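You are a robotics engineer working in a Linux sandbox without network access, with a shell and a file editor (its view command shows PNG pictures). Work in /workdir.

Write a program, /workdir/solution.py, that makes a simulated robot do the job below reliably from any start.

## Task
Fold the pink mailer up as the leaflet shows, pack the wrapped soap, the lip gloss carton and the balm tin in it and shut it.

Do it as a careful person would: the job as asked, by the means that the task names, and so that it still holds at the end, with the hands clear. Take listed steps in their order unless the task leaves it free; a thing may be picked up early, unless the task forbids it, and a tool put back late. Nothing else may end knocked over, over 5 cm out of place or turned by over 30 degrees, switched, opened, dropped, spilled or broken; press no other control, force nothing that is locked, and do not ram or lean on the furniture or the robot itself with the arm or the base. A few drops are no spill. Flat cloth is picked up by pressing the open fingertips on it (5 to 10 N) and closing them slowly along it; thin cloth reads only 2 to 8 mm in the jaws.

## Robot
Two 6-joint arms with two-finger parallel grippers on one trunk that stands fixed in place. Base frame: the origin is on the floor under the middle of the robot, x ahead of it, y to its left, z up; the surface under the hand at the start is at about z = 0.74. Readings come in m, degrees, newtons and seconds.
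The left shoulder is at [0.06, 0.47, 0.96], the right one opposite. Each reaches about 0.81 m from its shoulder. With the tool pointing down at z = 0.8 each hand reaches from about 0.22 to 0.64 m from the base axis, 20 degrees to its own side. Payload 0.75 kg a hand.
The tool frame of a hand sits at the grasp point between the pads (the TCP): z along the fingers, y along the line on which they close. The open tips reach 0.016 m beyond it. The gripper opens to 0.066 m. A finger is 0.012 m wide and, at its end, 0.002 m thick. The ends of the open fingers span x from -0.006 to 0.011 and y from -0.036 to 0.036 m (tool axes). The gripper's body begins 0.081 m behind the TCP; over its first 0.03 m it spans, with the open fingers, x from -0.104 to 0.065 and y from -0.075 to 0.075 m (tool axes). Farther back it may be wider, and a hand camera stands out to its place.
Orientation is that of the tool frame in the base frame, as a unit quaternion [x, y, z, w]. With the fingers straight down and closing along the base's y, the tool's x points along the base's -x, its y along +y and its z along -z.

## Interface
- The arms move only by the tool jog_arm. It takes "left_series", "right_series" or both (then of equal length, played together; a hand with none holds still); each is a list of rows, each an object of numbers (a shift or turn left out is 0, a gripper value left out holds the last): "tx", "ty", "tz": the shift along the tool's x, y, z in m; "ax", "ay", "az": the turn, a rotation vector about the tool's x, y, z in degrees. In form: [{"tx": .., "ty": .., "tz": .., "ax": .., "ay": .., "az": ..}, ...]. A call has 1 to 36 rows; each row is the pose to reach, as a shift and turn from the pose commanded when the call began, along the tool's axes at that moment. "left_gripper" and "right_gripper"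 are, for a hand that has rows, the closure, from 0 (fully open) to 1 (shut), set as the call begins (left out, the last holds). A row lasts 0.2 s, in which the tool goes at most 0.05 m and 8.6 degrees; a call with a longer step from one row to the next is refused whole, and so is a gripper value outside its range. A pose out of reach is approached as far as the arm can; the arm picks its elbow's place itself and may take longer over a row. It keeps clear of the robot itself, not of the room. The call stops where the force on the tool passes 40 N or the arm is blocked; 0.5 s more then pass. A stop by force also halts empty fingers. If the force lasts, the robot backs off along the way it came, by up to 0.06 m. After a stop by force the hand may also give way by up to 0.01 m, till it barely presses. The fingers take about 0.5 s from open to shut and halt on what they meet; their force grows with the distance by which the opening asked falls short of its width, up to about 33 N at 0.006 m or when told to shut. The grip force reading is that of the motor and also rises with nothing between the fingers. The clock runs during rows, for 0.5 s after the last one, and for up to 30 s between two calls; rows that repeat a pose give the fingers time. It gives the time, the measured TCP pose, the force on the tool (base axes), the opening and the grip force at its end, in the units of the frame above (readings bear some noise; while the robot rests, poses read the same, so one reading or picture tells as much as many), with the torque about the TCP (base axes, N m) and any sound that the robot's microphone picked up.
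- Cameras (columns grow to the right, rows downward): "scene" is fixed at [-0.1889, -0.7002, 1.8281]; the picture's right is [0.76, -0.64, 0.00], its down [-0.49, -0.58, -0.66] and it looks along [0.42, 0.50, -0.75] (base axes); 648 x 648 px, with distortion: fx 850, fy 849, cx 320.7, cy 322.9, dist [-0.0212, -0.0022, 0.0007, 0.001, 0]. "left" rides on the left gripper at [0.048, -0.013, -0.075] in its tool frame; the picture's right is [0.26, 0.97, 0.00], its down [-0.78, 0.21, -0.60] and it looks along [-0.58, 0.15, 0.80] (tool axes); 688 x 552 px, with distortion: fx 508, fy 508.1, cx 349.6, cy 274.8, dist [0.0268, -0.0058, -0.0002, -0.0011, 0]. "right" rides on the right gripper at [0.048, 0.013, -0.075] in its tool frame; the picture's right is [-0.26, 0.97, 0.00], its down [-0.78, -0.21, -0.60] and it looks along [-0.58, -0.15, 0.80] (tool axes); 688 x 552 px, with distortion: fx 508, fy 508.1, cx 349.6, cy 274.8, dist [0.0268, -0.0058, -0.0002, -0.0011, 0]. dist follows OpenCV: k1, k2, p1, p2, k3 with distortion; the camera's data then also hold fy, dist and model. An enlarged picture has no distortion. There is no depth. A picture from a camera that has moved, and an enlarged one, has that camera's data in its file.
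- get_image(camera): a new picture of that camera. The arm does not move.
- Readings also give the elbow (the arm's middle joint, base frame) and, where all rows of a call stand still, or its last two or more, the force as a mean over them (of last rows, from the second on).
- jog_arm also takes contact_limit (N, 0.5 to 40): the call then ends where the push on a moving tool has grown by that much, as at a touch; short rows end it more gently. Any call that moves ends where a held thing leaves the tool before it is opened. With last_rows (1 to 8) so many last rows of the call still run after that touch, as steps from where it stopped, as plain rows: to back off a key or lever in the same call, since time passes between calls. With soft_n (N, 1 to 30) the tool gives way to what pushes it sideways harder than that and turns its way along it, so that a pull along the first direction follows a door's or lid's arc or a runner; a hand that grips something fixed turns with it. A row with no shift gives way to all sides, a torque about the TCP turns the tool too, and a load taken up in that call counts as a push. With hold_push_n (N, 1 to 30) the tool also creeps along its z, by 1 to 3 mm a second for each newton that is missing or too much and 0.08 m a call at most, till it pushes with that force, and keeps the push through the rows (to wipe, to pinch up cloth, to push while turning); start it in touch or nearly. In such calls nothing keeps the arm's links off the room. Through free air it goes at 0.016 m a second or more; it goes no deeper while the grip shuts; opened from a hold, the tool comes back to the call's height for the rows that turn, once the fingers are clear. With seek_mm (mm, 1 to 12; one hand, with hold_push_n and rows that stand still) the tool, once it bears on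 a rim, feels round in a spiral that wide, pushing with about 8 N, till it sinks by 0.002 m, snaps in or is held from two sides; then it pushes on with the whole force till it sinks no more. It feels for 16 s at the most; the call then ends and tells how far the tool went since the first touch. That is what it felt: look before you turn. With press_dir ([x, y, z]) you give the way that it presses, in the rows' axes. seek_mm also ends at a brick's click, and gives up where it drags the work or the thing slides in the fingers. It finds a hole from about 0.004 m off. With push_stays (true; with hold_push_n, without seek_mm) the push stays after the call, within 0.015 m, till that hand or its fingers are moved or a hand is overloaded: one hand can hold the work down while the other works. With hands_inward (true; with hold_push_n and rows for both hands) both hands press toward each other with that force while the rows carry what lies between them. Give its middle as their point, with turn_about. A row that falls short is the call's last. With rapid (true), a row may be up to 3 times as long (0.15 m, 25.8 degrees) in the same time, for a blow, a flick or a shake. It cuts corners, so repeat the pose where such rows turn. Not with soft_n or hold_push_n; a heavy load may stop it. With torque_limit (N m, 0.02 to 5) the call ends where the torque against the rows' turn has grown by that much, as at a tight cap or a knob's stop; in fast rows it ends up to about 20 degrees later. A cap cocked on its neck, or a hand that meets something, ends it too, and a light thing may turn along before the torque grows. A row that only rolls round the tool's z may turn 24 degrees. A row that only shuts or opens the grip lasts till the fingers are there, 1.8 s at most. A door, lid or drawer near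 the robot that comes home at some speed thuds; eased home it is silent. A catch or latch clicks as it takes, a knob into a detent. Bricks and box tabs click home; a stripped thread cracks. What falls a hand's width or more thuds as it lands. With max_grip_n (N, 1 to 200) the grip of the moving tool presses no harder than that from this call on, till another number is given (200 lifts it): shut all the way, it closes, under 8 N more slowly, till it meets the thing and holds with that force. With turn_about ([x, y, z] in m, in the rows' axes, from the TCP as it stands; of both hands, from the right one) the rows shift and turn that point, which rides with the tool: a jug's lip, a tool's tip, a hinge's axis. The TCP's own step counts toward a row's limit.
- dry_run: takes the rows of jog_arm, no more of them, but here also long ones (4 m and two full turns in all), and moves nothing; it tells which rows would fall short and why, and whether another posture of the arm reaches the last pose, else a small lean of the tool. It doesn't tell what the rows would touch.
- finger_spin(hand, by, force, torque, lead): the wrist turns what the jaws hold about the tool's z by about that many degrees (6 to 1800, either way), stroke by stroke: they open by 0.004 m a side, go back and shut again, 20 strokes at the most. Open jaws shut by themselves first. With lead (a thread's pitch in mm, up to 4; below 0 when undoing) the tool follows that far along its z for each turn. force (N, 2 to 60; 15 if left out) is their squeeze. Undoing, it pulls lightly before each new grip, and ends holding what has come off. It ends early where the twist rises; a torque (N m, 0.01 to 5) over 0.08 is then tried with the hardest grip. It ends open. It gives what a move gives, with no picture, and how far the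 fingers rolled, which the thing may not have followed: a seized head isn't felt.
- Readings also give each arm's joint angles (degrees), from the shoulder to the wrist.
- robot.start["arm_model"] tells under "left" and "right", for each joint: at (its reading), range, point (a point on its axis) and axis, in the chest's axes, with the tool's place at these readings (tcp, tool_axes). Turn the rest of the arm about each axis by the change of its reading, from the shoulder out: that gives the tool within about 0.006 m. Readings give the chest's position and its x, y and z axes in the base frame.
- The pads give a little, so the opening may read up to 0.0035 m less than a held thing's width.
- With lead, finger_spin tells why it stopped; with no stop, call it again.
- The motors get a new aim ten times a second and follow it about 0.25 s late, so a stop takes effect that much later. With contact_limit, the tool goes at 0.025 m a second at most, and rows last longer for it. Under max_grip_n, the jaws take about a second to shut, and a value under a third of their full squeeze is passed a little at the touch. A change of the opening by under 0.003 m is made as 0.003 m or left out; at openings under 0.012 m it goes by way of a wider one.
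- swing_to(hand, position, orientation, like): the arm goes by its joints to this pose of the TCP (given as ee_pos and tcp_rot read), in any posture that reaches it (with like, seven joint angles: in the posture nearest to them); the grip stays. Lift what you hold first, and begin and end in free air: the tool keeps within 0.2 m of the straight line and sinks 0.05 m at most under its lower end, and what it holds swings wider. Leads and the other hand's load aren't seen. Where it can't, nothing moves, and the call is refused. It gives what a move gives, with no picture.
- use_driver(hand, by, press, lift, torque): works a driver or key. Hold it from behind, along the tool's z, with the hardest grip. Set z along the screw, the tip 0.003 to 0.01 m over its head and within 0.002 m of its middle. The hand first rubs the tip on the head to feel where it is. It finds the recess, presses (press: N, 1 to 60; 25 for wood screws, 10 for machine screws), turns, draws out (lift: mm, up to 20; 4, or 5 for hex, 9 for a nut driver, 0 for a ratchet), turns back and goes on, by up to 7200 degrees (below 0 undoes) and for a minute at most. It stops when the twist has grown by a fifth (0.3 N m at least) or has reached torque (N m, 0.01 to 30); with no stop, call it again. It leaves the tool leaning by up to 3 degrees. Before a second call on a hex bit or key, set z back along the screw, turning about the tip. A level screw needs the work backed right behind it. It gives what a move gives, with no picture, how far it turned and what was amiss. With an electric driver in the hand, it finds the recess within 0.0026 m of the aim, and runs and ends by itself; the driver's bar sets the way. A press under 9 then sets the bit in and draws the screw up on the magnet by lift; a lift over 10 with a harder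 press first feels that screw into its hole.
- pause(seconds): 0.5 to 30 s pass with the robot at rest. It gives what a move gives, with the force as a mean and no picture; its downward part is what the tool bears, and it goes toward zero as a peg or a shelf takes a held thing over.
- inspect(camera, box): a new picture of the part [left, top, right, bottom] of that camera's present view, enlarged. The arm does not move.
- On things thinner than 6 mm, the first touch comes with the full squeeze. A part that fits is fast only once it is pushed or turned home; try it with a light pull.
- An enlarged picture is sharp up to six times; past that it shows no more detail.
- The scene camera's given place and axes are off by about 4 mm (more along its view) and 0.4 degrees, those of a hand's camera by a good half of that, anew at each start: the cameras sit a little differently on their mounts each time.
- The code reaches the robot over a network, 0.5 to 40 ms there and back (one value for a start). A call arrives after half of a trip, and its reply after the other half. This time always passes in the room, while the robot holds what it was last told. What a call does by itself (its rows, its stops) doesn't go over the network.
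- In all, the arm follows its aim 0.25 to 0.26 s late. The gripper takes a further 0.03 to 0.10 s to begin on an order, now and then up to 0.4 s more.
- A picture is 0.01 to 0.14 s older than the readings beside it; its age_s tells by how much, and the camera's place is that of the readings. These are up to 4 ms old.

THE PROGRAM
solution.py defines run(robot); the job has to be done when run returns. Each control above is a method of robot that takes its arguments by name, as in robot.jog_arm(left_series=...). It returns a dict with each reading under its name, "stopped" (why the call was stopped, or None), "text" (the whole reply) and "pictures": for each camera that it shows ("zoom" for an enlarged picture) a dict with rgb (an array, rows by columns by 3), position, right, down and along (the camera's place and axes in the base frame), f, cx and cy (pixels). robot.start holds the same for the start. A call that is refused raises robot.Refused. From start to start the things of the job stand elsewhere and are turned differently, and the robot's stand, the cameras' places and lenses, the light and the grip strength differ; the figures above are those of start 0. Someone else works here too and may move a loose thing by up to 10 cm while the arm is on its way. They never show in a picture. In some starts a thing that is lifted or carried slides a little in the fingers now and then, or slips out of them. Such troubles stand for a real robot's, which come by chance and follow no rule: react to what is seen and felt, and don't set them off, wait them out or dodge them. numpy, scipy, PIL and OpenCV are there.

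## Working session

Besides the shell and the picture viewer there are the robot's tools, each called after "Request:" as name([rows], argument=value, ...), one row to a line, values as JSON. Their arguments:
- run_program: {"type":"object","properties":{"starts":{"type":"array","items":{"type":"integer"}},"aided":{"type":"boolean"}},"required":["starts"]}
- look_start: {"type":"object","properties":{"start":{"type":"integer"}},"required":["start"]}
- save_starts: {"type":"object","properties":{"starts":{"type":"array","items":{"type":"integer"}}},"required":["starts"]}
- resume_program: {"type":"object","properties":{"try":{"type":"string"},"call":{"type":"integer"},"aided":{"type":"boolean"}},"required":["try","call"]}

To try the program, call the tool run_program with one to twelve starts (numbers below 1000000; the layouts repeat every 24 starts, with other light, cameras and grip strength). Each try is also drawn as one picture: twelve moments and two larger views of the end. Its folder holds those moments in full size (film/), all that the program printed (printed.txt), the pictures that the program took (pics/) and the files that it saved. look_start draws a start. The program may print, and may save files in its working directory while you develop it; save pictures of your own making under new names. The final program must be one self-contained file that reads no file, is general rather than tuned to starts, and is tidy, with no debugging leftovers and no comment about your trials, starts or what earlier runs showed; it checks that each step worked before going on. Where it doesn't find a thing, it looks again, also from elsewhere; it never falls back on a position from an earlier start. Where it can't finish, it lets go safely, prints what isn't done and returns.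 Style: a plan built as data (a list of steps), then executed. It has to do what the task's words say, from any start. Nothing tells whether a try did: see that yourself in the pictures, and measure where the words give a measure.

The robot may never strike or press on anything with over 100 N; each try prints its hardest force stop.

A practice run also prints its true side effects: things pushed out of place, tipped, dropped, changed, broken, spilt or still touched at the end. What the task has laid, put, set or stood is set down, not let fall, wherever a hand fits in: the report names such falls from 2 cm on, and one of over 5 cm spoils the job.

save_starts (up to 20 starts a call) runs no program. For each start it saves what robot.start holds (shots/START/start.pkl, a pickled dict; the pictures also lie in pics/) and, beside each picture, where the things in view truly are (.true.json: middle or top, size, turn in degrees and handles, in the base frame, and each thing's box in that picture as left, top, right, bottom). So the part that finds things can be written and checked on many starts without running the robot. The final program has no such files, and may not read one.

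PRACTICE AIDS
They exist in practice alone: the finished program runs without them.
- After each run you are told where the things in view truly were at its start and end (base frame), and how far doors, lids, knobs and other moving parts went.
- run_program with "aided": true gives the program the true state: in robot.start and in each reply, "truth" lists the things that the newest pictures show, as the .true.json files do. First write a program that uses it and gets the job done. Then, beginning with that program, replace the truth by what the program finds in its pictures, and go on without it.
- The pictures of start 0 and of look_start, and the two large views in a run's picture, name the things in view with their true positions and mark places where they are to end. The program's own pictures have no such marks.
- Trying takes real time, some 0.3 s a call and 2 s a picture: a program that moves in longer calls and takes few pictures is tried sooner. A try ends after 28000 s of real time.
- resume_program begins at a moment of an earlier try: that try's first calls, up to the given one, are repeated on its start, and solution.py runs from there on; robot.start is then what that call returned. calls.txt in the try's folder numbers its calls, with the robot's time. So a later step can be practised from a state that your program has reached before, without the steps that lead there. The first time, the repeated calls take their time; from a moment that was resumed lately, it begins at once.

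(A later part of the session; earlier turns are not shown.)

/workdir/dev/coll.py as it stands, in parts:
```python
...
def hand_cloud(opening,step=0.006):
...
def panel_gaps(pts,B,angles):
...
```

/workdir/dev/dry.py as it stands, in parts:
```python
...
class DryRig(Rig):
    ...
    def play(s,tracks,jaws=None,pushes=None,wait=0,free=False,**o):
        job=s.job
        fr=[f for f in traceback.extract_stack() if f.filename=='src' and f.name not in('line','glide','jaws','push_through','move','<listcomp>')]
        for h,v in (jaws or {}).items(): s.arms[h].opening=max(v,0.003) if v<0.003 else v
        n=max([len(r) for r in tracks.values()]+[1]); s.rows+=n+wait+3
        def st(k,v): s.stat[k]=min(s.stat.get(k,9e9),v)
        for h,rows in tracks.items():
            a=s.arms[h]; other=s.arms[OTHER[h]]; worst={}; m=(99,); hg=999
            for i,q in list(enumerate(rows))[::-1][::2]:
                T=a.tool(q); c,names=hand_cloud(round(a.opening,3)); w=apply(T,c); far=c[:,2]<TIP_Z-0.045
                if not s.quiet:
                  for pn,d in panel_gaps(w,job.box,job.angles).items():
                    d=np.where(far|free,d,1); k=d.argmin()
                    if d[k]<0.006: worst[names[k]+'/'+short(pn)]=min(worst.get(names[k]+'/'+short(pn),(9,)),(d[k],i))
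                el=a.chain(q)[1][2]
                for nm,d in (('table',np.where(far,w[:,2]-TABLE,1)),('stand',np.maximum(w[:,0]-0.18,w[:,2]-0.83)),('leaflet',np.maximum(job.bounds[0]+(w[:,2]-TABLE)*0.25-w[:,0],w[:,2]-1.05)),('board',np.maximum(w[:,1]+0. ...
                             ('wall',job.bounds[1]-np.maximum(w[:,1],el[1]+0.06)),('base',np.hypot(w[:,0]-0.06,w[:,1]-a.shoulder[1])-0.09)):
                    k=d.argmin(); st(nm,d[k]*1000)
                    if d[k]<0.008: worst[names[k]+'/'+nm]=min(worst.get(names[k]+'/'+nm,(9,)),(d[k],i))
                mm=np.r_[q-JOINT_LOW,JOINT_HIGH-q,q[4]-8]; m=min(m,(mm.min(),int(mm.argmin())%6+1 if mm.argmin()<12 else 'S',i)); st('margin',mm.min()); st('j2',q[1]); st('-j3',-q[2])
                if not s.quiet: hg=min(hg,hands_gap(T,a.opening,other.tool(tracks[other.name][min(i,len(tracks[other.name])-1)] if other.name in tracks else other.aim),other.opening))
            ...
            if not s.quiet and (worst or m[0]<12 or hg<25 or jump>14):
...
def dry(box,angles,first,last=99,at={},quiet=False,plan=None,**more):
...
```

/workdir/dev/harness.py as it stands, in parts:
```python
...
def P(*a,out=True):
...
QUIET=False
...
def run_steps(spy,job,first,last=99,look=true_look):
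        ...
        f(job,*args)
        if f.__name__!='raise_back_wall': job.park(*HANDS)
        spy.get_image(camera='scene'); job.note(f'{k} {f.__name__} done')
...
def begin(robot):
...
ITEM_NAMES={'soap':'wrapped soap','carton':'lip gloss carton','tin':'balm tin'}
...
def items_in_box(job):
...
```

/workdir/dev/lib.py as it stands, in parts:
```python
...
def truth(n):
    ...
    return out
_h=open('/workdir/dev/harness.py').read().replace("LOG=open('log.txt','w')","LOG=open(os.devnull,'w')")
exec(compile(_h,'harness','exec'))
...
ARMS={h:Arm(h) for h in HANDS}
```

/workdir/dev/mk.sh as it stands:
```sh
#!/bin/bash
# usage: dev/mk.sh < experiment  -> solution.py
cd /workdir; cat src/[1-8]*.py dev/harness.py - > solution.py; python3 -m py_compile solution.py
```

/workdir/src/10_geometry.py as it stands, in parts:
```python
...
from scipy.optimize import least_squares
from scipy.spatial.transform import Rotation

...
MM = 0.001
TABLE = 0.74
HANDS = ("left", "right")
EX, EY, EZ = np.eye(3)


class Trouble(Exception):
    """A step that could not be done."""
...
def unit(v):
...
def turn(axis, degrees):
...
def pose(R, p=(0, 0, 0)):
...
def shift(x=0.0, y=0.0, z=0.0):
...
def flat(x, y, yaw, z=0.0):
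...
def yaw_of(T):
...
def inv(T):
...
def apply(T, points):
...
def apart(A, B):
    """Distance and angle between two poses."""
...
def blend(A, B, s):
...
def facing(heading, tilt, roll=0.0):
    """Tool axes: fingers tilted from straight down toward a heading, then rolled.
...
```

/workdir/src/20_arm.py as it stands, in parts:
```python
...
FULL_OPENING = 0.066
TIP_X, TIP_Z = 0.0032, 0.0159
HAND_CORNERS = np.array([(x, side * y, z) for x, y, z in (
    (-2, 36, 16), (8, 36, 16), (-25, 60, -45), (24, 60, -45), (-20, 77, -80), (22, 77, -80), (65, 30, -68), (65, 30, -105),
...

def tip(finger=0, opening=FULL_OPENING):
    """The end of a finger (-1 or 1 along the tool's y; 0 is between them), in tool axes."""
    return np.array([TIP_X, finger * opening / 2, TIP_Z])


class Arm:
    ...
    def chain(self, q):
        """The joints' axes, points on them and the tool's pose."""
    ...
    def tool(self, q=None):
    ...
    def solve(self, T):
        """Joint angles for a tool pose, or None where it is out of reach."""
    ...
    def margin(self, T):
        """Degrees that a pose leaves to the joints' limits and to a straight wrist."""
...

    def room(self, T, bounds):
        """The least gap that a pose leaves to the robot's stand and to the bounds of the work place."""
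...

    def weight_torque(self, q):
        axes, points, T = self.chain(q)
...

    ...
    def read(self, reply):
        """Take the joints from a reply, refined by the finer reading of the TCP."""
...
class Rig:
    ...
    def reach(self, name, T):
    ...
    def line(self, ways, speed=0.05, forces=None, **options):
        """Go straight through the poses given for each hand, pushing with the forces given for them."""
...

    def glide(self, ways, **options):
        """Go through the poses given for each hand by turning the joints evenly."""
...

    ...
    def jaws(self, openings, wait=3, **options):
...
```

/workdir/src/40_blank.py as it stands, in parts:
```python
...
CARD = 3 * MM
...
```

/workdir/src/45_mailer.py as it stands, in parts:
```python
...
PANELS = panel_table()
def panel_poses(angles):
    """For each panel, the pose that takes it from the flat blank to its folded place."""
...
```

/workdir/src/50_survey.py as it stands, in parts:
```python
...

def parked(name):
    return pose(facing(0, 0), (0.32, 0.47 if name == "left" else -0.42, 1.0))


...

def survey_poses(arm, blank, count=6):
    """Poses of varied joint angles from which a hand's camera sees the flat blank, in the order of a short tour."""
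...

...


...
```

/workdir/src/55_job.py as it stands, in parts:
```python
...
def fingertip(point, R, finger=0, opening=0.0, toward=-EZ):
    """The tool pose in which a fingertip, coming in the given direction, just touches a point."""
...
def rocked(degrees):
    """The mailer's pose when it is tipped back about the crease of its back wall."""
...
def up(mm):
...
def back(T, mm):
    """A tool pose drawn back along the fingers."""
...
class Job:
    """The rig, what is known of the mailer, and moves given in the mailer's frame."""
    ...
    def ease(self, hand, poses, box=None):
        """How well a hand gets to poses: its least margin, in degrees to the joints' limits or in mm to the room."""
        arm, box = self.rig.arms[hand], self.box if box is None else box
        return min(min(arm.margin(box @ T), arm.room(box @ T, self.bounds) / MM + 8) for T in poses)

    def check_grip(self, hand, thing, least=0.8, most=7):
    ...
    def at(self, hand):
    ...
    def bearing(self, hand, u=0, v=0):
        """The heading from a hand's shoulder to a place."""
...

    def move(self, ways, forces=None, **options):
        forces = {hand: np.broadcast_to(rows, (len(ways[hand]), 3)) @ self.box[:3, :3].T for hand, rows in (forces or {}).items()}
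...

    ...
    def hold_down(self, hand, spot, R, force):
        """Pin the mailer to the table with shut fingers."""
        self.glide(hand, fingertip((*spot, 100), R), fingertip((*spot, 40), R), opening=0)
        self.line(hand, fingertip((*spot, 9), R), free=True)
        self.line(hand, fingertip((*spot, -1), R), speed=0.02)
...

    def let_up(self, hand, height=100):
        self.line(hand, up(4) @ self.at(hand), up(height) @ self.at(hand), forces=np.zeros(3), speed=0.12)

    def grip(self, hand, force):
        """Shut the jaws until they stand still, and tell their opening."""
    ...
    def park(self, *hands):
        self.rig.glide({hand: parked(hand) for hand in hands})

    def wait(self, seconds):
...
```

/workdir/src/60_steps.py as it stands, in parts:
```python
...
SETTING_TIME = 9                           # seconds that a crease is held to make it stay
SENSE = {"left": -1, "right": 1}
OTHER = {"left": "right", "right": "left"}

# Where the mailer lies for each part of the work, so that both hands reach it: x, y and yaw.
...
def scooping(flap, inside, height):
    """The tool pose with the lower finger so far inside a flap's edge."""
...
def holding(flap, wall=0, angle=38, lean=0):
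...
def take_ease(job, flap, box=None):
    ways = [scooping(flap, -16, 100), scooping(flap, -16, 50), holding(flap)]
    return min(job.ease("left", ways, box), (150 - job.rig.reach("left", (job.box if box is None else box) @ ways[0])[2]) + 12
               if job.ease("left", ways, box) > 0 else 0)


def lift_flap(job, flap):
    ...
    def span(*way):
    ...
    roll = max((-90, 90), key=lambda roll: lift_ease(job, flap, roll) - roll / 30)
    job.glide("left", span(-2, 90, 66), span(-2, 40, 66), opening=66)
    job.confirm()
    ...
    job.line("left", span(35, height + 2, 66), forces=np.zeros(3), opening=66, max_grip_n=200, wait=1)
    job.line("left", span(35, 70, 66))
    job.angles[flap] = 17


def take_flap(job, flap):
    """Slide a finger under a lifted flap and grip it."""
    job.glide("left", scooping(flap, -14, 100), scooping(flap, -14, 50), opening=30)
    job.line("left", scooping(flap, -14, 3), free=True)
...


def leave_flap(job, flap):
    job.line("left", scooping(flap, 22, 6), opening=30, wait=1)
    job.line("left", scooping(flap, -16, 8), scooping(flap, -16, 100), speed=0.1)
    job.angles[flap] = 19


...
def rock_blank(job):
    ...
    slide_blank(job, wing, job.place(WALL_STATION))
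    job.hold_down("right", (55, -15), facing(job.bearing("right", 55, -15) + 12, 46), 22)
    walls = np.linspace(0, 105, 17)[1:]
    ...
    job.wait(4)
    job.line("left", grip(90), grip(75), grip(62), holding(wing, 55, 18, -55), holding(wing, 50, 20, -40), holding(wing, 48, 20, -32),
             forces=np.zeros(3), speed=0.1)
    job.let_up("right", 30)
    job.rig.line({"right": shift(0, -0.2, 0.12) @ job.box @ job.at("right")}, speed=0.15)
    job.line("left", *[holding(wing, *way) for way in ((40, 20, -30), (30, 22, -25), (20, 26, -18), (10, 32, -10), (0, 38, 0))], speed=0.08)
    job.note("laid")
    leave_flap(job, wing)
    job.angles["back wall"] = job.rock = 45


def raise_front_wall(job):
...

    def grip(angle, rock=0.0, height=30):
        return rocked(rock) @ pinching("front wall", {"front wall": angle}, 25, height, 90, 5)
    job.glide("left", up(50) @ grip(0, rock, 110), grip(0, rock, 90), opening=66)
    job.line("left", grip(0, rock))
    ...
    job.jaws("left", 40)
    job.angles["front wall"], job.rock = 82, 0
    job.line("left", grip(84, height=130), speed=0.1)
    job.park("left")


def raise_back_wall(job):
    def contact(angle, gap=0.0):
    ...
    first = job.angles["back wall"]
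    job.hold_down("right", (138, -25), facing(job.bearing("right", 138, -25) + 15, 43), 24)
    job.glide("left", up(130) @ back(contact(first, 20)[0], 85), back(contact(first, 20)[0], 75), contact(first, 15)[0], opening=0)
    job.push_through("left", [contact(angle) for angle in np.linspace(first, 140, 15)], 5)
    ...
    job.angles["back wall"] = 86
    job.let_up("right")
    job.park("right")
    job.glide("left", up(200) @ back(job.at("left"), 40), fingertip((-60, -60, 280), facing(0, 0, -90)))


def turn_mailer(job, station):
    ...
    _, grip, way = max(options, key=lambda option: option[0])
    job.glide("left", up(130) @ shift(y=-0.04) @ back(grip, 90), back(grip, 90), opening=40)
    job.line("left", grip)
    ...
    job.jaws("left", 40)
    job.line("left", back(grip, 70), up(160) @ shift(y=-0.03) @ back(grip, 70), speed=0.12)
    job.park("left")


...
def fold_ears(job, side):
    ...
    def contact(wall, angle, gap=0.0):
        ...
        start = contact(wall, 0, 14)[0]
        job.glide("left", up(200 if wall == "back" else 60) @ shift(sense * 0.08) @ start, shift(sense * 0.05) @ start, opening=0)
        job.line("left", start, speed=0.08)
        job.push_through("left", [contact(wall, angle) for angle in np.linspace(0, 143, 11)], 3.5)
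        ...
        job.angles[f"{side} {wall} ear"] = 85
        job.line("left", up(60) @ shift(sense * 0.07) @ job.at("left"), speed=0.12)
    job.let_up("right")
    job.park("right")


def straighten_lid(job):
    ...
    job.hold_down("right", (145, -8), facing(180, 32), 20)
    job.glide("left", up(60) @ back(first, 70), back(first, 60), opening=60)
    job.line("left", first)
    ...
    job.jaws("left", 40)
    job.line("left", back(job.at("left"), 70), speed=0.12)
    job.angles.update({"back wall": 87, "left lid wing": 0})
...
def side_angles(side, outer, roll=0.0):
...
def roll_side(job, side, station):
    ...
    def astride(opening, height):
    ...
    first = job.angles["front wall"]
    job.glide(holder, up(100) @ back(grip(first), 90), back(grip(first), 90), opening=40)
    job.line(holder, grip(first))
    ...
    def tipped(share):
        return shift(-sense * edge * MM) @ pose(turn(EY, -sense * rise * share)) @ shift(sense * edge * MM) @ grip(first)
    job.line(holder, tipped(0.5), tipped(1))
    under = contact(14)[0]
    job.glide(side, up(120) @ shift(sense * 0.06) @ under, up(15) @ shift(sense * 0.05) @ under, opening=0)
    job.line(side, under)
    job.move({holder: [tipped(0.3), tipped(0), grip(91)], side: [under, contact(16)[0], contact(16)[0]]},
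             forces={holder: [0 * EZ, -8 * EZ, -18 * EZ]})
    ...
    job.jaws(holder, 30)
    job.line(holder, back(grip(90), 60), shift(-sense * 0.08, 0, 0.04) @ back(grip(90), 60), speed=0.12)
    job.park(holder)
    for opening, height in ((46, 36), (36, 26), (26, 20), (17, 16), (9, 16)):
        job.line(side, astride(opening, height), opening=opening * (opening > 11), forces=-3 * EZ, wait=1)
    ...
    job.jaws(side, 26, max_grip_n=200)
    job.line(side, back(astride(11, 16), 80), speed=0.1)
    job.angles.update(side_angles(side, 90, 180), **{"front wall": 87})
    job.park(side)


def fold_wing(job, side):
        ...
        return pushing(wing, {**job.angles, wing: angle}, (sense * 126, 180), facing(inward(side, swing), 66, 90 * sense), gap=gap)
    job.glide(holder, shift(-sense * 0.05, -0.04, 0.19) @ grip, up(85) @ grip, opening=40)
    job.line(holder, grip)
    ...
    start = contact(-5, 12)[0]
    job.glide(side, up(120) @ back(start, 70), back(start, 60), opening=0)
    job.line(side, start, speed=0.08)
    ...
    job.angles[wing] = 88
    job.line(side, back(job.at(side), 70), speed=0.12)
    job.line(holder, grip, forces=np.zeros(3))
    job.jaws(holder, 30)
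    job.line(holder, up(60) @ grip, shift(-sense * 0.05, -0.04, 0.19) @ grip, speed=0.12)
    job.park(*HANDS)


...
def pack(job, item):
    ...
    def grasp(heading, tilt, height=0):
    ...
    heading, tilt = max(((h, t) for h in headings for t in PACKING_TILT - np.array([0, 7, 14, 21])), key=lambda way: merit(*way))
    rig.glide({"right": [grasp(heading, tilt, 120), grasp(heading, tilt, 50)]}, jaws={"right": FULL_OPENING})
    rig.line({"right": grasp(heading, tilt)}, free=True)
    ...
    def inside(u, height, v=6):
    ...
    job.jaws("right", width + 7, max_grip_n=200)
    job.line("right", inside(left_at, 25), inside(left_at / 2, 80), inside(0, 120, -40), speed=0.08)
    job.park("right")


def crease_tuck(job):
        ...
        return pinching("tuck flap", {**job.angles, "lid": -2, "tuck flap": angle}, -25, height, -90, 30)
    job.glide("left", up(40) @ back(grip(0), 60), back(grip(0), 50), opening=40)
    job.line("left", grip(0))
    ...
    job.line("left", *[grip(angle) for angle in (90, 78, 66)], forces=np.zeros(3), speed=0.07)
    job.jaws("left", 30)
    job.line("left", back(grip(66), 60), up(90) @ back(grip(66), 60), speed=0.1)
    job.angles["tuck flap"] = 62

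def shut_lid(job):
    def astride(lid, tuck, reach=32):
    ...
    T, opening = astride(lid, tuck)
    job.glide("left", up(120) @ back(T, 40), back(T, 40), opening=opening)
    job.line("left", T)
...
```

```bash
cd /workdir; python3 - <<'E'
s=open('/workdir/src/20_arm.py').read()
a=s.index('    def room(self'); b=s.index('    def weight_torque')
s=s[:a]+'''    def body(self, q, opening=FULL_OPENING):
        """Balls that stand for the hand and the forearm: rows of a centre and a radius."""
        _, points, T = self.chain(q)
        balls = np.vstack([FINGER_BALLS + (0, opening / 2, 0, 0), FINGER_BALLS * (1, -1, 1, 1) - (0, opening / 2, 0, 0), HAND_BALLS])
        balls[:, :3] = apply(T, balls[:, :3])
        return np.vstack([balls, np.linspace([*points[3], 0.036], [*points[2], 0.05], FOREARM_BALLS)])

'''+s[b:]
a=s.index('HAND_CORNERS ='); b=s.index('\n\ndef tip(')
s=s[:a]+'''FINGER_BALLS = np.array([(3, 1.5, 11, 5), (2, 5, -2, 9), (1, 9, -18, 14), (0, 15, -38, 21), (0, 15, -60, 25)]) * MM
HAND_BALLS = np.array([*[(0, y, -81, 23) for y in (-58, -29, 0, 29, 58)], (43, 10, -86, 29), (43, -10, -86, 29),
                       (0, 0, -120, 41), (0, 0, -160, 41), (-48, 0, -122, 24), (-84, 0, -108, 30)]) * MM
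FOREARM_BALLS = 7
'''+s[b:]
open('/workdir/src/20_arm.py','w').write(s)
s=open('/workdir/src/10_geometry.py').read()
s=s.replace("from scipy.spatial.transform","from scipy.sparse.csgraph import dijkstra\nfrom scipy.spatial import ConvexHull\nfrom scipy.spatial.transform")
open('/workdir/src/10_geometry.py','w').write(s)
open('/workdir/src/47_ways.py','w').write('''

# ---------------------------------------------------------------- ways through free air

STAND_X, STAND_Z, BOARD_Y, BOARD_Z, CLEARANCE = 0.18, 0.83, -0.02, 0.765, 0.025
PANEL_SIDES = {name: ConvexHull(panel[3]).equations for name, panel in PANELS.items()}


def parked(name):
    return pose(facing(0, 0), (0.32, 0.47 if name == "left" else -0.42, 1.0))


def free_bounds(blank):
    """How far ahead and aside the room counts as free; the leaflet stands behind the blank."""
    return max(0.585, blank[0, 3] + 0.275), max(0.65, blank[1, 3] + 0.53)


def room_gap(arm, balls, bounds):
    """The gap between an arm's balls and the robot's stand, its shoulder and the bounds of the room."""
    x, y, z, radius = np.moveaxis(balls, -1, 0)
    shoulder = np.hypot(x - arm.shoulder[0], y - arm.shoulder[1]) - 0.085
    shoulder[..., 1 - FOREARM_BALLS:] = 1
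    gaps = np.maximum(x - STAND_X, z - STAND_Z), shoulder, bounds[0] + 0.25 * (z - TABLE) - x, bounds[1] - abs(y)
    return (np.min(gaps, 0) - radius).min(-1)


def work_gap(balls, panels, others):
    """The gap between balls and the table, the board, the mailer's panels and other balls."""
    centres, radius = balls[..., :3], balls[..., 3]
    gaps = [centres[..., 2] - TABLE, np.maximum(centres[..., 1] - BOARD_Y, centres[..., 2] - BOARD_Z),
            (np.linalg.norm(centres[..., None, :] - others[:, :3], axis=-1) - others[:, 3]).min(-1)]
    for name, T in panels.items():
        points, sides = apply(inv(T), centres), PANEL_SIDES[name]
        beside = np.maximum((points[..., :2] @ sides[:, :2].T + sides[:, 2]).max(-1), 0)
        gaps.append(np.hypot(beside, points[..., 2] - CARD / 2) - CARD / 2)
    return (np.min(gaps, 0) - radius).min(-1)


def find_way(arm, goal, gap, middle):
    """Poses that lead a hand to a goal by even turns of its joints, as clear as the way's ends allow.

    The gap is a function of rows of joint angles; detours lead up and away from the given middle."""
    ends, stops = [arm.tool(arm.aim), goal], [parked(arm.name)]
    for T in ends:
        away = unit((T[:3, 3] - middle) * (1, 1, 0) + 1e-6)
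        upright = facing(np.degrees(np.arctan2(*(T[:3, 3] - arm.shoulder)[1::-1])), 0)
        upright = upright @ turn(EZ, yaw_of(upright.T @ T[:3, :3]))
        for draw, out in ((0, 0), (0.04, 0), (0.08, 0), (0.03, 0.05)):
            for rise, share in ((0, 0), (0.05, 0), (0.11, 0), (0.11, 0.5), (0.19, 0), (0.19, 0.7)):
                place = T[:3, 3] - draw * T[:3, 2] + out * away + rise * EZ
                stops.append(pose(blend(T, pose(upright), share)[:3, :3], place))
    stops = ends + [T for T in stops if arm.margin(T) > 6 and arm.solve(T)[2] < 150]
    joints = np.array([arm.aim] + [arm.solve(T) for T in stops[1:]])
    lengths = np.linalg.norm((joints[:, None] - joints) * (7, 7, 6, 2.5, 3.5, 1.5), axis=2) * MM
    costs, tested, at_ends = lengths + 0.03, np.zeros(lengths.shape, bool), gap(joints[:2])
    for _ in range(300):
        before, way = dijkstra(costs, indices=0, return_predecessors=True)[1], [1]
        while way[0]:
            way.insert(0, before[way[0]])
        legs = [leg for leg in zip(way, way[1:]) if not tested[leg]]
        if not legs:
            break
        for i, j in legs:
            rows = np.linspace(joints[i], joints[j], int(lengths[i, j] / 0.02) + 3)
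            places = np.array([arm.tool(q)[:3, 3] for q in rows])
            allowed = [at + 0.2 * np.linalg.norm(places - T[:3, 3], axis=1) for at, T in zip(at_ends, ends)]
            lack = np.maximum(np.minimum(CLEARANCE, np.min(allowed, 0)) - gap(rows), 0).max()
            costs[i, j] += 15 * lack + 2500 * lack ** 2
            tested[i, j] = True
    return [stops[k] for k in way[1:]]
''')
s=open('/workdir/src/50_survey.py').read()
a=s.index('def parked'); b=s.index('def survey_poses')
s=s[:a]+s[b:]
s=s.replace('''        return arm.margin(T) > 8 and arm.room(shift(z=-0.03) @ T, free_bounds(blank)) > 0.03 and \\
            apply(T, tip())[2] > TABLE + 0.07 and arm.solve(T)[2] < 142
''','''        if arm.margin(T) < 8 or arm.solve(T)[2] > 142:
            return False
        balls = arm.body(arm.solve(T)) - (0, 0, 0.03, 0)
        return room_gap(arm, balls, free_bounds(blank)) > 0.03 and (balls[:, 2] - balls[:, 3]).min() > TABLE + 0.04
''')
open('/workdir/src/50_survey.py','w').write(s)
s=open('/workdir/src/55_job.py').read()
s=s.replace('''        return min(min(arm.margin(box @ T), arm.room(box @ T, self.bounds) / MM + 8) for T in poses)
''','''        margin = min(arm.margin(box @ T) for T in poses)
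        if margin < 0:
            return margin
        joints = np.array([arm.solve(box @ T) for T in poses])
        return min(margin, 162 - joints[:, 2].max(), room_gap(arm, np.array([*map(arm.body, joints)]), self.bounds).min() / MM + 12)
''')
a=s.index('    def glide(self'); b=s.index('    def move(self')
s=s[:a]+'''    def panels(self):
        return {name: self.box @ rocked(self.rock) @ T for name, T in panel_poses(self.angles).items()}

    def travel(self, hand, goal, opening=None):
        """Take a hand through free air to a pose in the base frame."""
        def gap(rows):
            balls = np.array([arm.body(q, width) for q in rows])
            return np.minimum(room_gap(arm, balls, self.bounds), work_gap(balls, panels, other.body(other.aim, other.opening)))
        arm, other, panels = self.rig.arms[hand], self.rig.arms[OTHER[hand]], self.panels()
        width = arm.opening if opening is None else opening * MM
        self.rig.reach(hand, goal)
        if not self.rig.glide({hand: find_way(arm, goal, gap, self.box[:3, 3])}, jaws={} if opening is None else {hand: width}):
            raise Trouble(f"the {hand} hand was stopped on its way")

    def go(self, hand, T, opening=None):
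        self.travel(hand, self.box @ T, opening)

'''+s[b:]
s=s.replace('''        self.glide(hand, fingertip((*spot, 100), R), fingertip((*spot, 40), R), opening=0)
''','''        self.go(hand, fingertip((*spot, 40), R), opening=0)
''').replace("height=100):","height=30):")
s=s.replace('''        self.rig.glide({hand: parked(hand) for hand in hands})
''','''        for hand in hands:
            arm = self.rig.arms[hand]
            if apart(arm.tool(arm.aim), parked(hand))[0] > 0.01:
                self.travel(hand, parked(hand))
''')
open('/workdir/src/55_job.py','w').write(s)
s=open('/workdir/src/60_steps.py').read()
def rep(a,b):
    global s
    assert s.count(a)==1,(s.count(a),a)
    s=s.replace(a,b)
rep('''SENSE = {"left": -1, "right": 1}
OTHER = {"left": "right", "right": "left"}
''','')
rep('''    ways = [scooping(flap, -16, 100), scooping(flap, -16, 50), holding(flap)]
    return min(job.ease("left", ways, box), (150 - job.rig.reach("left", (job.box if box is None else box) @ ways[0])[2]) + 12
               if job.ease("left", ways, box) > 0 else 0)
''','''    return job.ease("left", [scooping(flap, -16, 45), scooping(flap, -16, 3), holding(flap)], box)
''')
rep('job.glide("left", span(-2, 90, 66), span(-2, 40, 66), opening=66)','job.go("left", span(-2, 40, 66), opening=66)')
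rep('job.line("left", span(35, 70, 66))','job.line("left", span(35, 45, 66))')
rep('job.glide("left", scooping(flap, -14, 100), scooping(flap, -14, 50), opening=30)','job.go("left", scooping(flap, -16, 40), opening=30)')
rep('scooping(flap, -16, 100), speed','scooping(flap, -16, 40), speed')
rep('''holding(wing, 55, 18, -55), holding(wing, 50, 20, -40), holding(wing, 48, 20, -32),
             forces=np.zeros(3), speed=0.1)
    job.let_up("right", 30)
    job.rig.line({"right": shift(0, -0.2, 0.12) @ job.box @ job.at("right")}, speed=0.15)
    job.line("left", *[holding(wing, *way) for way in ((40, 20, -30), (30, 22, -25), (20, 26, -18), (10, 32, -10), (0, 38, 0))], speed=0.08)
''','''holding(wing, 55, 18, -55), holding(wing, 50, 20, -40), holding(wing, 46, 24, -25),
             holding(wing, 44, 30, -10), forces=np.zeros(3), speed=0.1)
    job.let_up("right")
    job.angles["back wall"] = 44
    job.park("right")
    job.line("left", *[holding(wing, wall, 38 - wall / 5.5, -10) for wall in (33, 22, 11, 0)], speed=0.08)
''')
rep('''    leave_flap(job, wing)
    job.angles["back wall"] = job.rock = 45
''','''    job.rock = 44
    leave_flap(job, wing)
''')
rep('job.glide("left", up(50) @ grip(0, rock, 110), grip(0, rock, 90), opening=66)','job.go("left", grip(0, rock, 90), opening=66)')
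rep('''    job.line("left", grip(84, height=130), speed=0.1)
    job.park("left")
''','''    job.line("left", grip(84, height=85), speed=0.1)
''')
rep('job.glide("left", up(130) @ back(contact(first, 20)[0], 85), back(contact(first, 20)[0], 75), contact(first, 15)[0], opening=0)','job.go("left", contact(first, 18)[0], opening=0)')
rep('''    job.let_up("right")
    job.park("right")
    job.glide("left", up(200) @ back(job.at("left"), 40), fingertip((-60, -60, 280), facing(0, 0, -90)))
''','''    job.let_up("right")
''')
rep('job.glide("left", up(130) @ shift(y=-0.04) @ back(grip, 90), back(grip, 90), opening=40)','job.go("left", back(grip, 60), opening=40)')
rep('''    job.line("left", back(grip, 70), up(160) @ shift(y=-0.03) @ back(grip, 70), speed=0.12)
    job.park("left")
''','''    job.line("left", back(grip, 50), speed=0.12)
''')
rep('''        job.glide("left", up(200 if wall == "back" else 60) @ shift(sense * 0.08) @ start, shift(sense * 0.05) @ start, opening=0)
''','''        job.go("left", shift(sense * 0.025) @ start, opening=0)
''')
rep('''        job.line("left", up(60) @ shift(sense * 0.07) @ job.at("left"), speed=0.12)
    job.let_up("right")
    job.park("right")
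''','''        job.line("left", up(15) @ shift(sense * 0.03) @ job.at("left"), speed=0.12)
    job.let_up("right")
''')
rep('job.glide("left", up(60) @ back(first, 70), back(first, 60), opening=60)','job.go("left", back(first, 45), opening=60)')
rep('job.line("left", back(job.at("left"), 70), speed=0.12)','job.line("left", back(job.at("left"), 45), speed=0.12)')
rep('job.glide(holder, up(100) @ back(grip(first), 90), back(grip(first), 90), opening=40)','job.go(holder, back(grip(first), 55), opening=40)')
rep('''    job.line(holder, tipped(0.5), tipped(1))
    under = contact(14)[0]
    job.glide(side, up(120) @ shift(sense * 0.06) @ under, up(15) @ shift(sense * 0.05) @ under, opening=0)
''','''    under = contact(14)[0]
    job.go(side, up(15) @ shift(sense * 0.055) @ under, opening=0)
    job.line(holder, tipped(0.5), tipped(1))
''')
rep('''    job.line(holder, back(grip(90), 60), shift(-sense * 0.08, 0, 0.04) @ back(grip(90), 60), speed=0.12)
    job.park(holder)
''','''    job.line(holder, back(grip(90), 60), shift(-sense * 0.08, 0, 0.04) @ back(grip(90), 60), speed=0.12)
''')
rep('''    job.angles.update(side_angles(side, 90, 180), **{"front wall": 87})
    job.park(side)
''','''    job.angles.update(side_angles(side, 90, 180), **{"front wall": 87})
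''')
rep('job.line(side, back(astride(11, 16), 80), speed=0.1)','job.line(side, back(astride(11, 16), 70), speed=0.1)')
rep('job.glide(holder, shift(-sense * 0.05, -0.04, 0.19) @ grip, up(85) @ grip, opening=40)','job.go(holder, up(55) @ grip, opening=40)')
rep('job.glide(side, up(120) @ back(start, 70), back(start, 60), opening=0)','job.go(side, back(start, 35), opening=0)')
rep('job.line(side, back(job.at(side), 70), speed=0.12)','job.line(side, back(job.at(side), 45), speed=0.12)')
rep('''    job.line(holder, up(60) @ grip, shift(-sense * 0.05, -0.04, 0.19) @ grip, speed=0.12)
    job.park(*HANDS)
''','''    job.line(holder, up(55) @ grip, speed=0.12)
''')
rep('rig.glide({"right": [grasp(heading, tilt, 120), grasp(heading, tilt, 50)]}, jaws={"right": FULL_OPENING})','job.travel("right", grasp(heading, tilt, 50), opening=66)')
rep('''inside(left_at / 2, 80), inside(0, 120, -40), speed=0.08)
    job.park("right")
''','''inside(left_at / 2, 80), speed=0.08)
''')
rep('job.glide("left", up(40) @ back(grip(0), 60), back(grip(0), 50), opening=40)','job.go("left", back(grip(0), 45), opening=40)')
rep('job.line("left", back(grip(66), 60), up(90) @ back(grip(66), 60), speed=0.1)','job.line("left", back(grip(66), 45), speed=0.1)')
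rep('job.glide("left", up(120) @ back(T, 40), back(T, 40), opening=opening)','job.go("left", back(T, 40), opening=opening)')
open('/workdir/src/60_steps.py','w').write(s)
s=open('/workdir/src/10_geometry.py').read()
s=s.replace('''HANDS = ("left", "right")
''','''HANDS = ("left", "right")
SENSE = {"left": -1, "right": 1}
OTHER = {"left": "right", "right": "left"}
''')
open('/workdir/src/10_geometry.py','w').write(s)
s=open('/workdir/dev/harness.py').read()
s=s.replace("if f.__name__!='raise_back_wall': job.park(*HANDS)","job.park(*HANDS)")
open('/workdir/dev/harness.py','w').write(s)
s=open('/workdir/dev/dry.py').read()
s=s.replace("('line','glide',","('line','go','travel','glide',").replace("panel_gaps(w,job.box,","panel_gaps(w,job.box@rocked(job.rock),")
open('/workdir/dev/dry.py','w').write(s)
E
cat > /tmp/t.py <<'E'
exec(open('/workdir/dev/dry.py').read())
import time
t=truth(9); Job.find=lambda j,i:(*t[ITEM_NAMES[i]]['centre'][:2],t[ITEM_NAMES[i]]['yaw'])
_fw=find_way
def find_way(arm,goal,gap,middle):
    t0=time.time(); w=_fw(arm,goal,gap,middle); qs=[arm.aim]+[arm.solve(T) for T in w]
    g=np.concatenate([gap(np.linspace(a,b,15)) for a,b in zip(qs,qs[1:])])*1000
    if time.time()-t0>0.7 or g.min()<min(g[0],g[-1],20)-3: print(f'      way {arm.name} {len(w)} {time.time()-t0:.1f}s ends {g[0]:.0f} {g[-1]:.0f} min {g.min():.0f}')
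    return w
m=truth(0)['pink mailer']; B=flat(*m['centre'][:2],m['yaw'],TABLE)
dry(B,{},0,99)
E
python3 /tmp/t.py
```

```text
0 fetch_blank
  fetch_blank>lift_flap:50 l n3 free    f-1/bw=5@2 f1/lbe=5@2
  fetch_blank>lift_flap:58 l n10  margin 8(j2@9)   
  fetch_blank>lift_flap:61 l n1  margin 8(j2@0)   
  fetch_blank>lift_flap:62 l n5  margin 9(j2@0)   
  fetch_blank>take_flap:69 l n4 free margin 8(j2@3)   block/leaflet=0@3
  fetch_blank>take_flap:70 l n4  margin 9(j2@1)   
  fetch_blank>take_flap:71 l n1  margin 10(j2@0)   
  fetch_blank>slide_blank:92 l n25  margin 10(j2@0)   
1 lift_flap left lid wing
  lift_flap:50 l n3 free    f1/l=5@2 f-1/llwi=5@2
2 rock_blank
  rock_blank>hold_down:-23 r n23 free margin 12(jS@22)   
  rock_blank>hold_down:-22 r n3 free margin 8(j2@2)   f-1/f=6@2
  rock_blank>hold_down:-21 r n3  margin 7(j2@2)   
  rock_blank:124 l n16    jump 19 
  rock_blank:127 l n11    jump 37 
  rock_blank>let_up:-17 r n2  margin 10(j2@1)   
  rock_blank:132 l n8     f-1/llwi=2@3
3 raise_front_wall
  raise_front_wall:146 l n14     f-1/f=0@11 f-1/fw=0@11 f1/f=0@9 c-1/fw=0@9 block/rfe=5@7 c1/fw=0@7 rail/fw=4@5 f1/fw=6@1
  raise_front_wall:149 l n9     f1/fw=0@8 block/rfe=4@6 f1/f=0@4 c-1/fw=0@4 f-1/f=0@0 f-1/fw=0@2
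4 raise_back_wall
  raise_back_wall>hold_down:-22 r n3 free margin 11(jS@2)   f1/rfe=0@0 f-1/row=6@2 cam/board=6@2
  raise_back_wall>hold_down:-21 r n3  margin 10(jS@2)   f1/rfe=0@0 cam/board=-4@2
      way left 3 1.0s ends 99 5 min 5
  raise_back_wall:162 l n31 free margin 9(j2@26)   f-1/tuf=3@22
  raise_back_wall:163 l n23  margin 12(j2@0)   rail/l=0@12 block/tuf=0@14 motor/tuf=0@12 c1/l=0@10 rail/tuf=0@10 motor/llwi=0@10 f1/l=0@6 c1/tuf=0@8 cam/llwi=0@6 c-1/tuf=0@6 f-1/l=0@2 f-1/tuf=0@2 c-1/llwi=1@4 f-1/llwi=4@2
  raise_back_wall:167 l n15     f1/l=0@14 rail/tuf=0@12 cam/llwi=0@14 rail/l=0@8 motor/tuf=0@10
5 turn_mailer
  turn_mailer:186 l n21     f1/l=0@16 motor/tuf=0@12 cam/rlwi=0@18 f-1/l=0@12 rail/rlwi=0@12 rail/l=0@10 stalk/tuf=0@10 block/rlwi=0@8 block/l=0@8 block/tuf=3@8
6 fold_ears right
  fold_ears>hold_down:-22 r n3 free margin 12(j2@2)   f-1/low=6@2
  fold_ears>hold_down:-21 r n3  margin 11(j2@2)   
  fold_ears:211 l n11     cam/rlwi=0@8
  fold_ears:214 l n5     cam/rlwi=0@0
  fold_ears:211 l n11     c1/rfe=4@10
7 turn_mailer
  turn_mailer:186 l n32     f-1/l=0@17 stalk/tuf=0@31 block/llwi=0@23 f1/l=0@23 motor/tuf=0@17 cam/rlwi=0@27 rail/llwi=0@17 cam/l=0@13 cam/llwi=2@15
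8 fold_ears left
  fold_ears>hold_down:-22 r n3 free    f-1/row=6@2
  fold_ears:211 l n11     cam/llwi=0@10
  fold_ears:214 l n5     cam/llwi=0@0
  fold_ears:211 l n11     c-1/lfe=4@10
9 straighten_lid
  straighten_lid>hold_down:-22 r n3 free    f-1/row=6@2
10 roll_side right
  roll_side:271 r n6     rail/board=5@5 f-1/board=6@3
  roll_side:272 l n5     f1/fw=2@4 f-1/fw=5@2
  roll_side:272 r n5     rail/board=5@0
  roll_side:278 l n1     f1/fw=2@0
  roll_side:281 l n12     f-1/fw=2@11 f1/fw=2@1
  roll_side:283 l n1     f1/fw=2@0
  roll_side:289 l n1     f1/fw=2@0
  roll_side:293 r n1     f-1/rfe=6@0
  roll_side:293 r n1     f-1/rfe=5@0
  roll_side:293 r n1     f-1/rfe=2@0
  roll_side:300 r n5     f-1/rfe=1@4
  roll_side:300 r n5     f-1/rfe=1@4
  roll_side:300 r n5     f-1/rfe=1@4
  roll_side:302 r n1     f-1/rfe=1@0
11 roll_side left
  roll_side:270 r n2     f1/rwto=4@1 f1/riw=5@1
  roll_side:272 r n3    jump 17 f-1/fw=2@2
  roll_side:286 l n6  margin 9(jS@5)  jump 24 
  roll_side:288 l n1  margin 7(jS@0)   
  roll_side:289 r n1     f-1/fw=2@0
  roll_side:293 l n1     f1/lfe=6@0
  roll_side:293 l n1     f1/lfe=6@0
  roll_side:293 l n1     f1/lfe=3@0
  roll_side:300 l n5     f1/lfe=2@4
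  roll_side:300 l n5     f1/lfe=2@4
  roll_side:300 l n5     f1/lfe=2@4
  roll_side:302 l n1     f1/lfe=2@0
12 fold_wing left
  fold_wing:318 r n1     f-1/fw=1@0
  fold_wing:327 r n1     f-1/fw=1@0
13 fold_wing right
  fold_wing:318 l n1     f1/fw=1@0
  fold_wing:321 r n2  margin 11(j2@1)   
  fold_wing:327 l n1     f1/fw=1@0
14 turn_mailer
  turn_mailer:186 l n16     f-1/rwto=5@15 stalk/rlwi=0@15 block/rlwi=0@11
      way left 2 1.0s ends 21 99 min 21
15 pack soap
  pack:358 r n17     cam/fw=4@16
16 pack carton
  pack:358 r n21     cam/fw=6@20
17 pack tin
  pack:358 r n18     cam/fw=1@17
18 crease_tuck
  crease_tuck:369 l n1     f-1/tuf=3@0
  crease_tuck:370 l n16     f1/tuf=3@1
19 shut_lid
  shut_lid:390 l n3     f-1/tuf=3@2
  shut_lid:390 l n4     f1/tuf=0@3 f-1/tuf=0@1
  shut_lid:390 l n5     f1/tuf=0@0
  shut_lid:390 l n4     c1/tuf=0@1
  shut_lid>let_up:-17 l n2     rail/tuf=0@1
seconds 639.0
```

```bash
cd /workdir; cat > /tmp/a.py <<'E'
exec(open('/workdir/dev/lib.py').read())
arm=ARMS['left']; w='left lid wing'
Bs=[flat(x,0.185,-45,TABLE) for x in (0.345,0.37)]
for wall in (0,22,44,65,85,105):
    print('wall',wall)
    for wing in (10,20,30,40,50):
        row=''
        for lean in range(-75,16,15):
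            Ts=[B@holding(w,wall,wing,lean) for B in Bs]; m=min(arm.margin(T) for T in Ts); q=arm.solve(Ts[0])
            z=(apply(Ts[0],hand_cloud(0.002)[0])[:,2][hand_cloud(0.002)[0][:,2]<-0.03]).min()-TABLE
            row+=f" {lean:3d}:{m:3.0f}{'T' if z<0.008 else ' '}({q[3]:4.0f},{q[4]:3.0f})" if q is not None else f' {lean:3d}:   -          '
        print(f'  {wing}',row)
E
python3 /tmp/a.py
```

```text
wall 0
  10  -75: -6T(  50,110) -60:  1T(  57, 99) -45:  6T(  66, 90) -30: 10T(  78, 83) -15: 12T(  94, 81)   0: 11T( 114, 85)  15:  7T( 137, 99)
  20  -75: -3T(  48,109) -60:  5T(  55, 96) -45: 11T(  64, 84) -30: 17T(  77, 75) -15: 20T(  95, 71)   0: 21T( 117, 74)  15: 17T( 143, 86)
  30  -75: -2T(  47,108) -60:  8T(  52, 93) -45: 16T(  61, 80) -30: 23T(  73, 68) -15: 28T(  93, 60)   0: 28T( 119, 60)  15: 16T( 149, 70)
  40  -75: -0T(  46,107) -60: 10T(  50, 91) -45: 19T(  56, 76) -30: 28T(  68, 62) -15: 34 (  87, 51)   0: 28 ( 118, 46)  15: 11 ( 154, 52)
  50  -75:  0T(  45,107) -60: 11T(  47, 90) -45: 22T(  51, 74) -30: 31 (  60, 58) -15: 35 (  76, 43)   0: 22 ( 109, 31)  15:  7 ( 158, 32)
wall 22
  10  -75: 18 (  44, 92) -60: 23 (  54, 83) -45: 27 (  66, 75) -30: 29 (  82, 72) -15: 27T( 101, 75)   0: 21T( 120, 88)  15: 11T( 141,108)
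  20  -75: 20 (  43, 91) -60: 27 (  52, 79) -45: 32 (  65, 69) -30: 36 (  83, 63) -15: 27 ( 106, 65)   0: 19 ( 130, 77)  15:  9T( 155, 99)
  30  -75: 22 (  42, 89) -60: 30 (  50, 76) -45: 37 (  62, 63) -30: 36 (  82, 54) -15: 25 ( 109, 52)   0: 16 ( 140, 63)  15: -4 ( 169, 84)
  40  -75: 23 (  40, 89) -60: 32 (  47, 73) -45: 41 (  57, 59) -30: 36 (  76, 46) -15: 25 ( 109, 38)   0: 15 ( 150, 45)  15:-13 (-176, 64)
  50  -75: 24 (  39, 88) -60: 34 (  43, 72) -45: 43 (  50, 56) -30: 31 (  64, 39) -15: 16 (  98, 25)   0:  3 ( 162, 26)  15:  4 (-159, 45)
wall 44
  10  -75: 40 (  40, 74) -60: 45 (  53, 65) -45: 37 (  71, 59) -30: 27 (  92, 61) -15: 19 ( 113, 72)   0: 15 ( 129, 93)  15:  1 ( 147,121)
  20  -75: 42 (  39, 72) -60: 46 (  51, 60) -45: 34 (  71, 52) -30: 23 (  97, 51) -15: 14 ( 125, 62)   0:  9 ( 148, 87)  15: -7 ( 172,116)
  30  -75: 44 (  37, 71) -60: 45 (  48, 57) -45: 33 (  67, 44) -30: 21 (  99, 38) -15: 12 ( 139, 47)   0: -4 ( 169, 74)  15: -5 (-165,101)
  40  -75: 45 (  35, 70) -60: 45 (  43, 54) -45: 30 (  58, 38) -30: 17 (  94, 25) -15:  9 ( 156, 30)   0: -7 (-169, 56)  15:  9 (-145, 82)
  50  -75: 45 (  33, 70) -60: 45 (  37, 53) -45: 26 (  44, 34) -30:  6 (  65, 14) -15: -8 (-166, 15)   0:  2 (-141, 42)  15:  6 (-127, 67)
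wall 65
  10  -75: 45 (  33, 55) -60: 33 (  51, 44) -45: 23 (  80, 40) -30: 13 ( 112, 49) -15:  7 ( 133, 73)   0: -8 ( 143,106)  15:-13 ( 155,135)
  20  -75: 44 (  30, 54) -60: 31 (  46, 39) -45: 21 (  80, 29) -30: 11 ( 128, 36) -15:  3 ( 157, 65)   0: -9 ( 174,105)  15: -9 (-163,131)
  30  -75: 44 (  27, 53) -60: 27 (  38, 35) -45: 11 (  69, 19) -30: 11 ( 154, 21) -15:-14 (-174, 53)   0:  2 (-156, 90)  15:  9 (-135,112)
  40  -75: 44 (  24, 52) -60: 26 (  26, 34) -45:  5 (  28, 13) -30:-17 (-145, 13) -15:-10 (-141, 45)   0:  0 (-132, 75)  15: 10 (-119, 96)
  50  -75: 45 (  21, 53) -60: 27 (  15, 35) -45:  9 ( -13, 18) -30: 10 ( -90, 20) -15: -9 (-111, 44)   0:-12 (-111, 67)  15: -1 (-105, 86)
wall 85
  10  -75: 31 (  10, 39) -60: 13 (  24, 21) -45:  4 ( 112, 12) -30: -4 ( 160, 39) -15:-15 ( 167, 83)   0:-16 ( 168,124)  15:-25 ( 171,147)
  20  -75: 31 (   5, 39) -60: 12 (   1, 20) -45:-12 (-128,  6) -30:-17 (-160, 36) -15:-13 (-159, 79)   0: -6 (-149,116)  15:-14 (-136,136)
  30  -75: 32 (  -0, 40) -60: 14 ( -19, 23) -45:  6 ( -87, 18) -30: -2 (-126, 40) -15:-16 (-131, 72)   0: -2 (-124, 99)  15:  2 (-114,118)
  40  -75: 33 (  -5, 41) -60: 19 ( -30, 29) -45: 18 ( -75, 29) -30:  8 (-103, 46) -15:-14 (-110, 69)   0: -7 (-108, 89)  15:  3 (-102,107)
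  50  -75: 36 (  -8, 44) -60: 26 ( -34, 36) -45: 25 ( -66, 39) -30: 14 ( -86, 53) -15: -7 ( -94, 70)   0:-16 ( -95, 86)  15: -7 ( -93,102)
wall 105
  10  -75: 31 ( -31, 41) -60: 18 ( -59, 29) -45: 11 (-106, 31) -30:  3 (-138, 55) -15:-13 (-148, 94)   0:-14 (-151,130)  15:-30 (-166,152)
  20  -75: 34 ( -34, 43) -60: 23 ( -62, 36) -45: 14 ( -95, 42) -30:  7 (-117, 61) -15:-16 (-123, 88)   0:-11 (-121,114)  15:-19 (-121,137)
  30  -75: 35 ( -36, 46) -60: 26 ( -61, 43) -45: 19 ( -86, 50) -30:  7 (-101, 66) -15:-13 (-106, 85)   0:-11 (-105,105)  15: -7 (-104,124)
  40  -75: 37 ( -37, 49) -60: 30 ( -59, 49) -45: 24 ( -77, 57) -30:  8 ( -89, 70) -15: -8 ( -94, 85)   0:-16 ( -94,101)  15: -8T( -95,118)
  50  -75: 40 ( -37, 52) -60: 34 ( -56, 55) -45: 26 ( -70, 63) -30:  9 ( -79, 74) -15: -4 ( -84, 87)   0:-15 ( -86,101)  15:-14T( -87,116)
```

```bash
cd /workdir; python3 - <<'E'
s=open('/workdir/src/60_steps.py').read()
def rep(a,b):
    global s
    assert s.count(a)==1,(s.count(a),a)
    s=s.replace(a,b)
rep('''holding(wing, 55, 18, -55), holding(wing, 50, 20, -40), holding(wing, 46, 24, -25),
             holding(wing, 44, 30, -10), forces=np.zeros(3), speed=0.1)''','''holding(wing, 55, 18, -55), holding(wing, 48, 20, -40),
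             holding(wing, 44, 22, -28), forces=np.zeros(3), speed=0.1)''')
rep('''holding(wing, wall, 38 - wall / 5.5, -10) for wall in (33, 22, 11, 0)]''','''holding(wing, wall, 42 - wall / 2.2, -28) for wall in (34, 24, 14, 5)]''')
rep('''    job.line("left", scooping(flap, 22, 6), opening=30, wait=1)
    job.line("left", scooping(flap, -16, 8), scooping(flap, -16, 40), speed=0.1)
''','''    job.jaws("left", 30)
    job.line("left", scooping(flap, 15, 8), scooping(flap, -16, 10), scooping(flap, -16, 40), speed=0.1)
''')
rep('job.hold_down("right", (55, -15), facing(job.bearing("right", 55, -15) + 12, 46), 22)','job.hold_down("right", (70, -20), facing(job.bearing("right", 70, -20) + 25, 46), 22)')
rep('job.hold_down("right", (138, -25), facing(job.bearing("right", 138, -25) + 15, 43), 24)','job.hold_down("right", (165, -15), facing(job.bearing("right", 165, -15) + 25, 33), 24)')
rep('''    job.angles["front wall"], job.rock = 82, 0
''','''    job.angles["front wall"], job.rock = 75, 0
''')
open('/workdir/src/60_steps.py','w').write(s)
E
sed -i 's/dry(B,{},0,99)/dry(B,{},0,5); dry(B,{},0,5,bounds=(0.585,0.65))/' /tmp/t.py; python3 /tmp/t.py | grep 'rock\|hold_down\|way'
dev/mk.sh <<'E'
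def run(robot):
    global QUIET; QUIET=True
    try:
        spy,job=begin(robot)
        run_steps(spy,job,0,99)
        items_in_box(job)
    except Trouble as e: P('TROUBLE',e)
E
```

```text
2 rock_blank
  rock_blank>hold_down:-23 r n23 free margin 11(j2@22)   
  rock_blank>hold_down:-22 r n3 free margin 7(j2@2)   f-1/f=6@2
  rock_blank>hold_down:-21 r n3  margin 6(j2@2)   
  rock_blank:124 l n16    jump 19 
  rock_blank:127 l n10    jump 23 
  rock_blank>let_up:-17 r n2  margin 9(j2@1)   
  rock_blank>leave_flap:78 l n6    jump 26 
  raise_back_wall>hold_down:-23 r n24 free margin 9(j2@23)   
  raise_back_wall>hold_down:-22 r n3 free margin 6(j2@2)   f1/rwto=6@2 f-1/riw=6@2
  raise_back_wall>hold_down:-21 r n3  margin 4(j2@2)   
      way left 3 1.0s ends 99 5 min 5
2 rock_blank
  rock_blank>hold_down:-22 r n3 free margin 9(j2@2)   f-1/f=6@2
  rock_blank>hold_down:-21 r n3  margin 8(j2@2)   
  rock_blank:124 l n16    jump 20 
  rock_blank:127 l n10    jump 23 
  rock_blank>let_up:-17 r n2  margin 12(j2@1)   
  rock_blank>leave_flap:78 l n6    jump 26 
  raise_back_wall>hold_down:-22 r n3 free margin 9(j2@2)   f1/rwto=6@2 f-1/riw=6@2
  raise_back_wall>hold_down:-21 r n3  margin 8(j2@2)   
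      way left 3 0.9s ends 99 5 min 5
```

```bash
cd /workdir; cat > /tmp/a.py <<'E'
exec(open('/workdir/dev/lib.py').read())
arm=ARMS['right']
for spot,ang in (((70,-20),{'back wall':105}),((60,-15),{'back wall':105}),((165,-15),{'back wall':140,'front wall':80})):
  print(spot); res=[]
  for hd in range(70,190,10):
    for tilt in range(25,66,5):
      for roll in (0,-45,45,-90,90):
        R=facing(hd,tilt,roll); ms=[]; g=[]
        for x in (0.345,0.37):
            B=flat(x,0.185,-45,TABLE); ms+=[arm.margin(B@fingertip((*spot,z),R)) for z in (0,40)]
        if min(ms)<10: continue
        T=B@fingertip((*spot,3),R); c,names=hand_cloud(0.002); w=apply(T,c); far=c[:,2]<-0.012
        gp=min(d[far].min() for d in panel_gaps(w,B,ang).values()); gp=min(gp,np.maximum(w[:,1]+0.017,w[:,2]-0.765).min())
        res.append((min(min(ms),gp*1000),round(min(ms)),round(gp*1000),hd,tilt,roll))
  print([r[1:] for r in sorted(res)[::-1][:14]])
E
python3 /tmp/a.py
```

```text
(70, -20)
[]
(60, -15)
[]
(165, -15)
[(10, -3, 80, 45, 0), (10, -6, 80, 45, 45), (10, -12, 80, 55, -45), (10, -14, 80, 55, 0)]
```

```bash
cd /workdir; sed -i 's/min(ms)<10/min(ms)<7.5/; s/(((70,-20),{.back wall.:105}),((60,-15),{.back wall.:105}),((165,-15),/(((65,-25),{"back wall":105}),((160,-25),/; s/range(70,190,10)/range(70,190,5)/; s/(0,-45,45,-90,90)/(0,-45,45,-90,90,135,-135)/' /tmp/a.py; python3 /tmp/a.py
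```

```text
(65, -25)
[(9, 13, 100, 40, -135), (9, 12, 90, 45, 45), (9, 10, 90, 45, -135), (9, 14, 100, 40, 45), (9, 13, 100, 40, 90), (9, 18, 105, 40, 0), (9, 16, 90, 45, 0), (9, 14, 110, 40, 45), (9, 14, 100, 40, -45), (9, 17, 110, 40, 0), (8, 18, 100, 40, 0), (8, 12, 90, 45, -45), (8, 14, 110, 40, -45), (8, 13, 100, 40, -90)]
(160, -25)
[(8, 9, 120, 35, 0), (9, 6, 115, 35, 0), (10, 6, 115, 35, -90), (9, 6, 120, 35, -90), (9, 6, 115, 35, 90), (8, 6, 120, 35, 90), (8, 6, 125, 35, -90), (11, 6, 115, 40, 0), (10, 6, 120, 40, 0), (8, 6, 125, 40, 0), (10, 6, 110, 35, 90), (10, 4, 105, 35, 90), (10, 4, 120, 40, 45), (9, 4, 125, 40, -45)]
```

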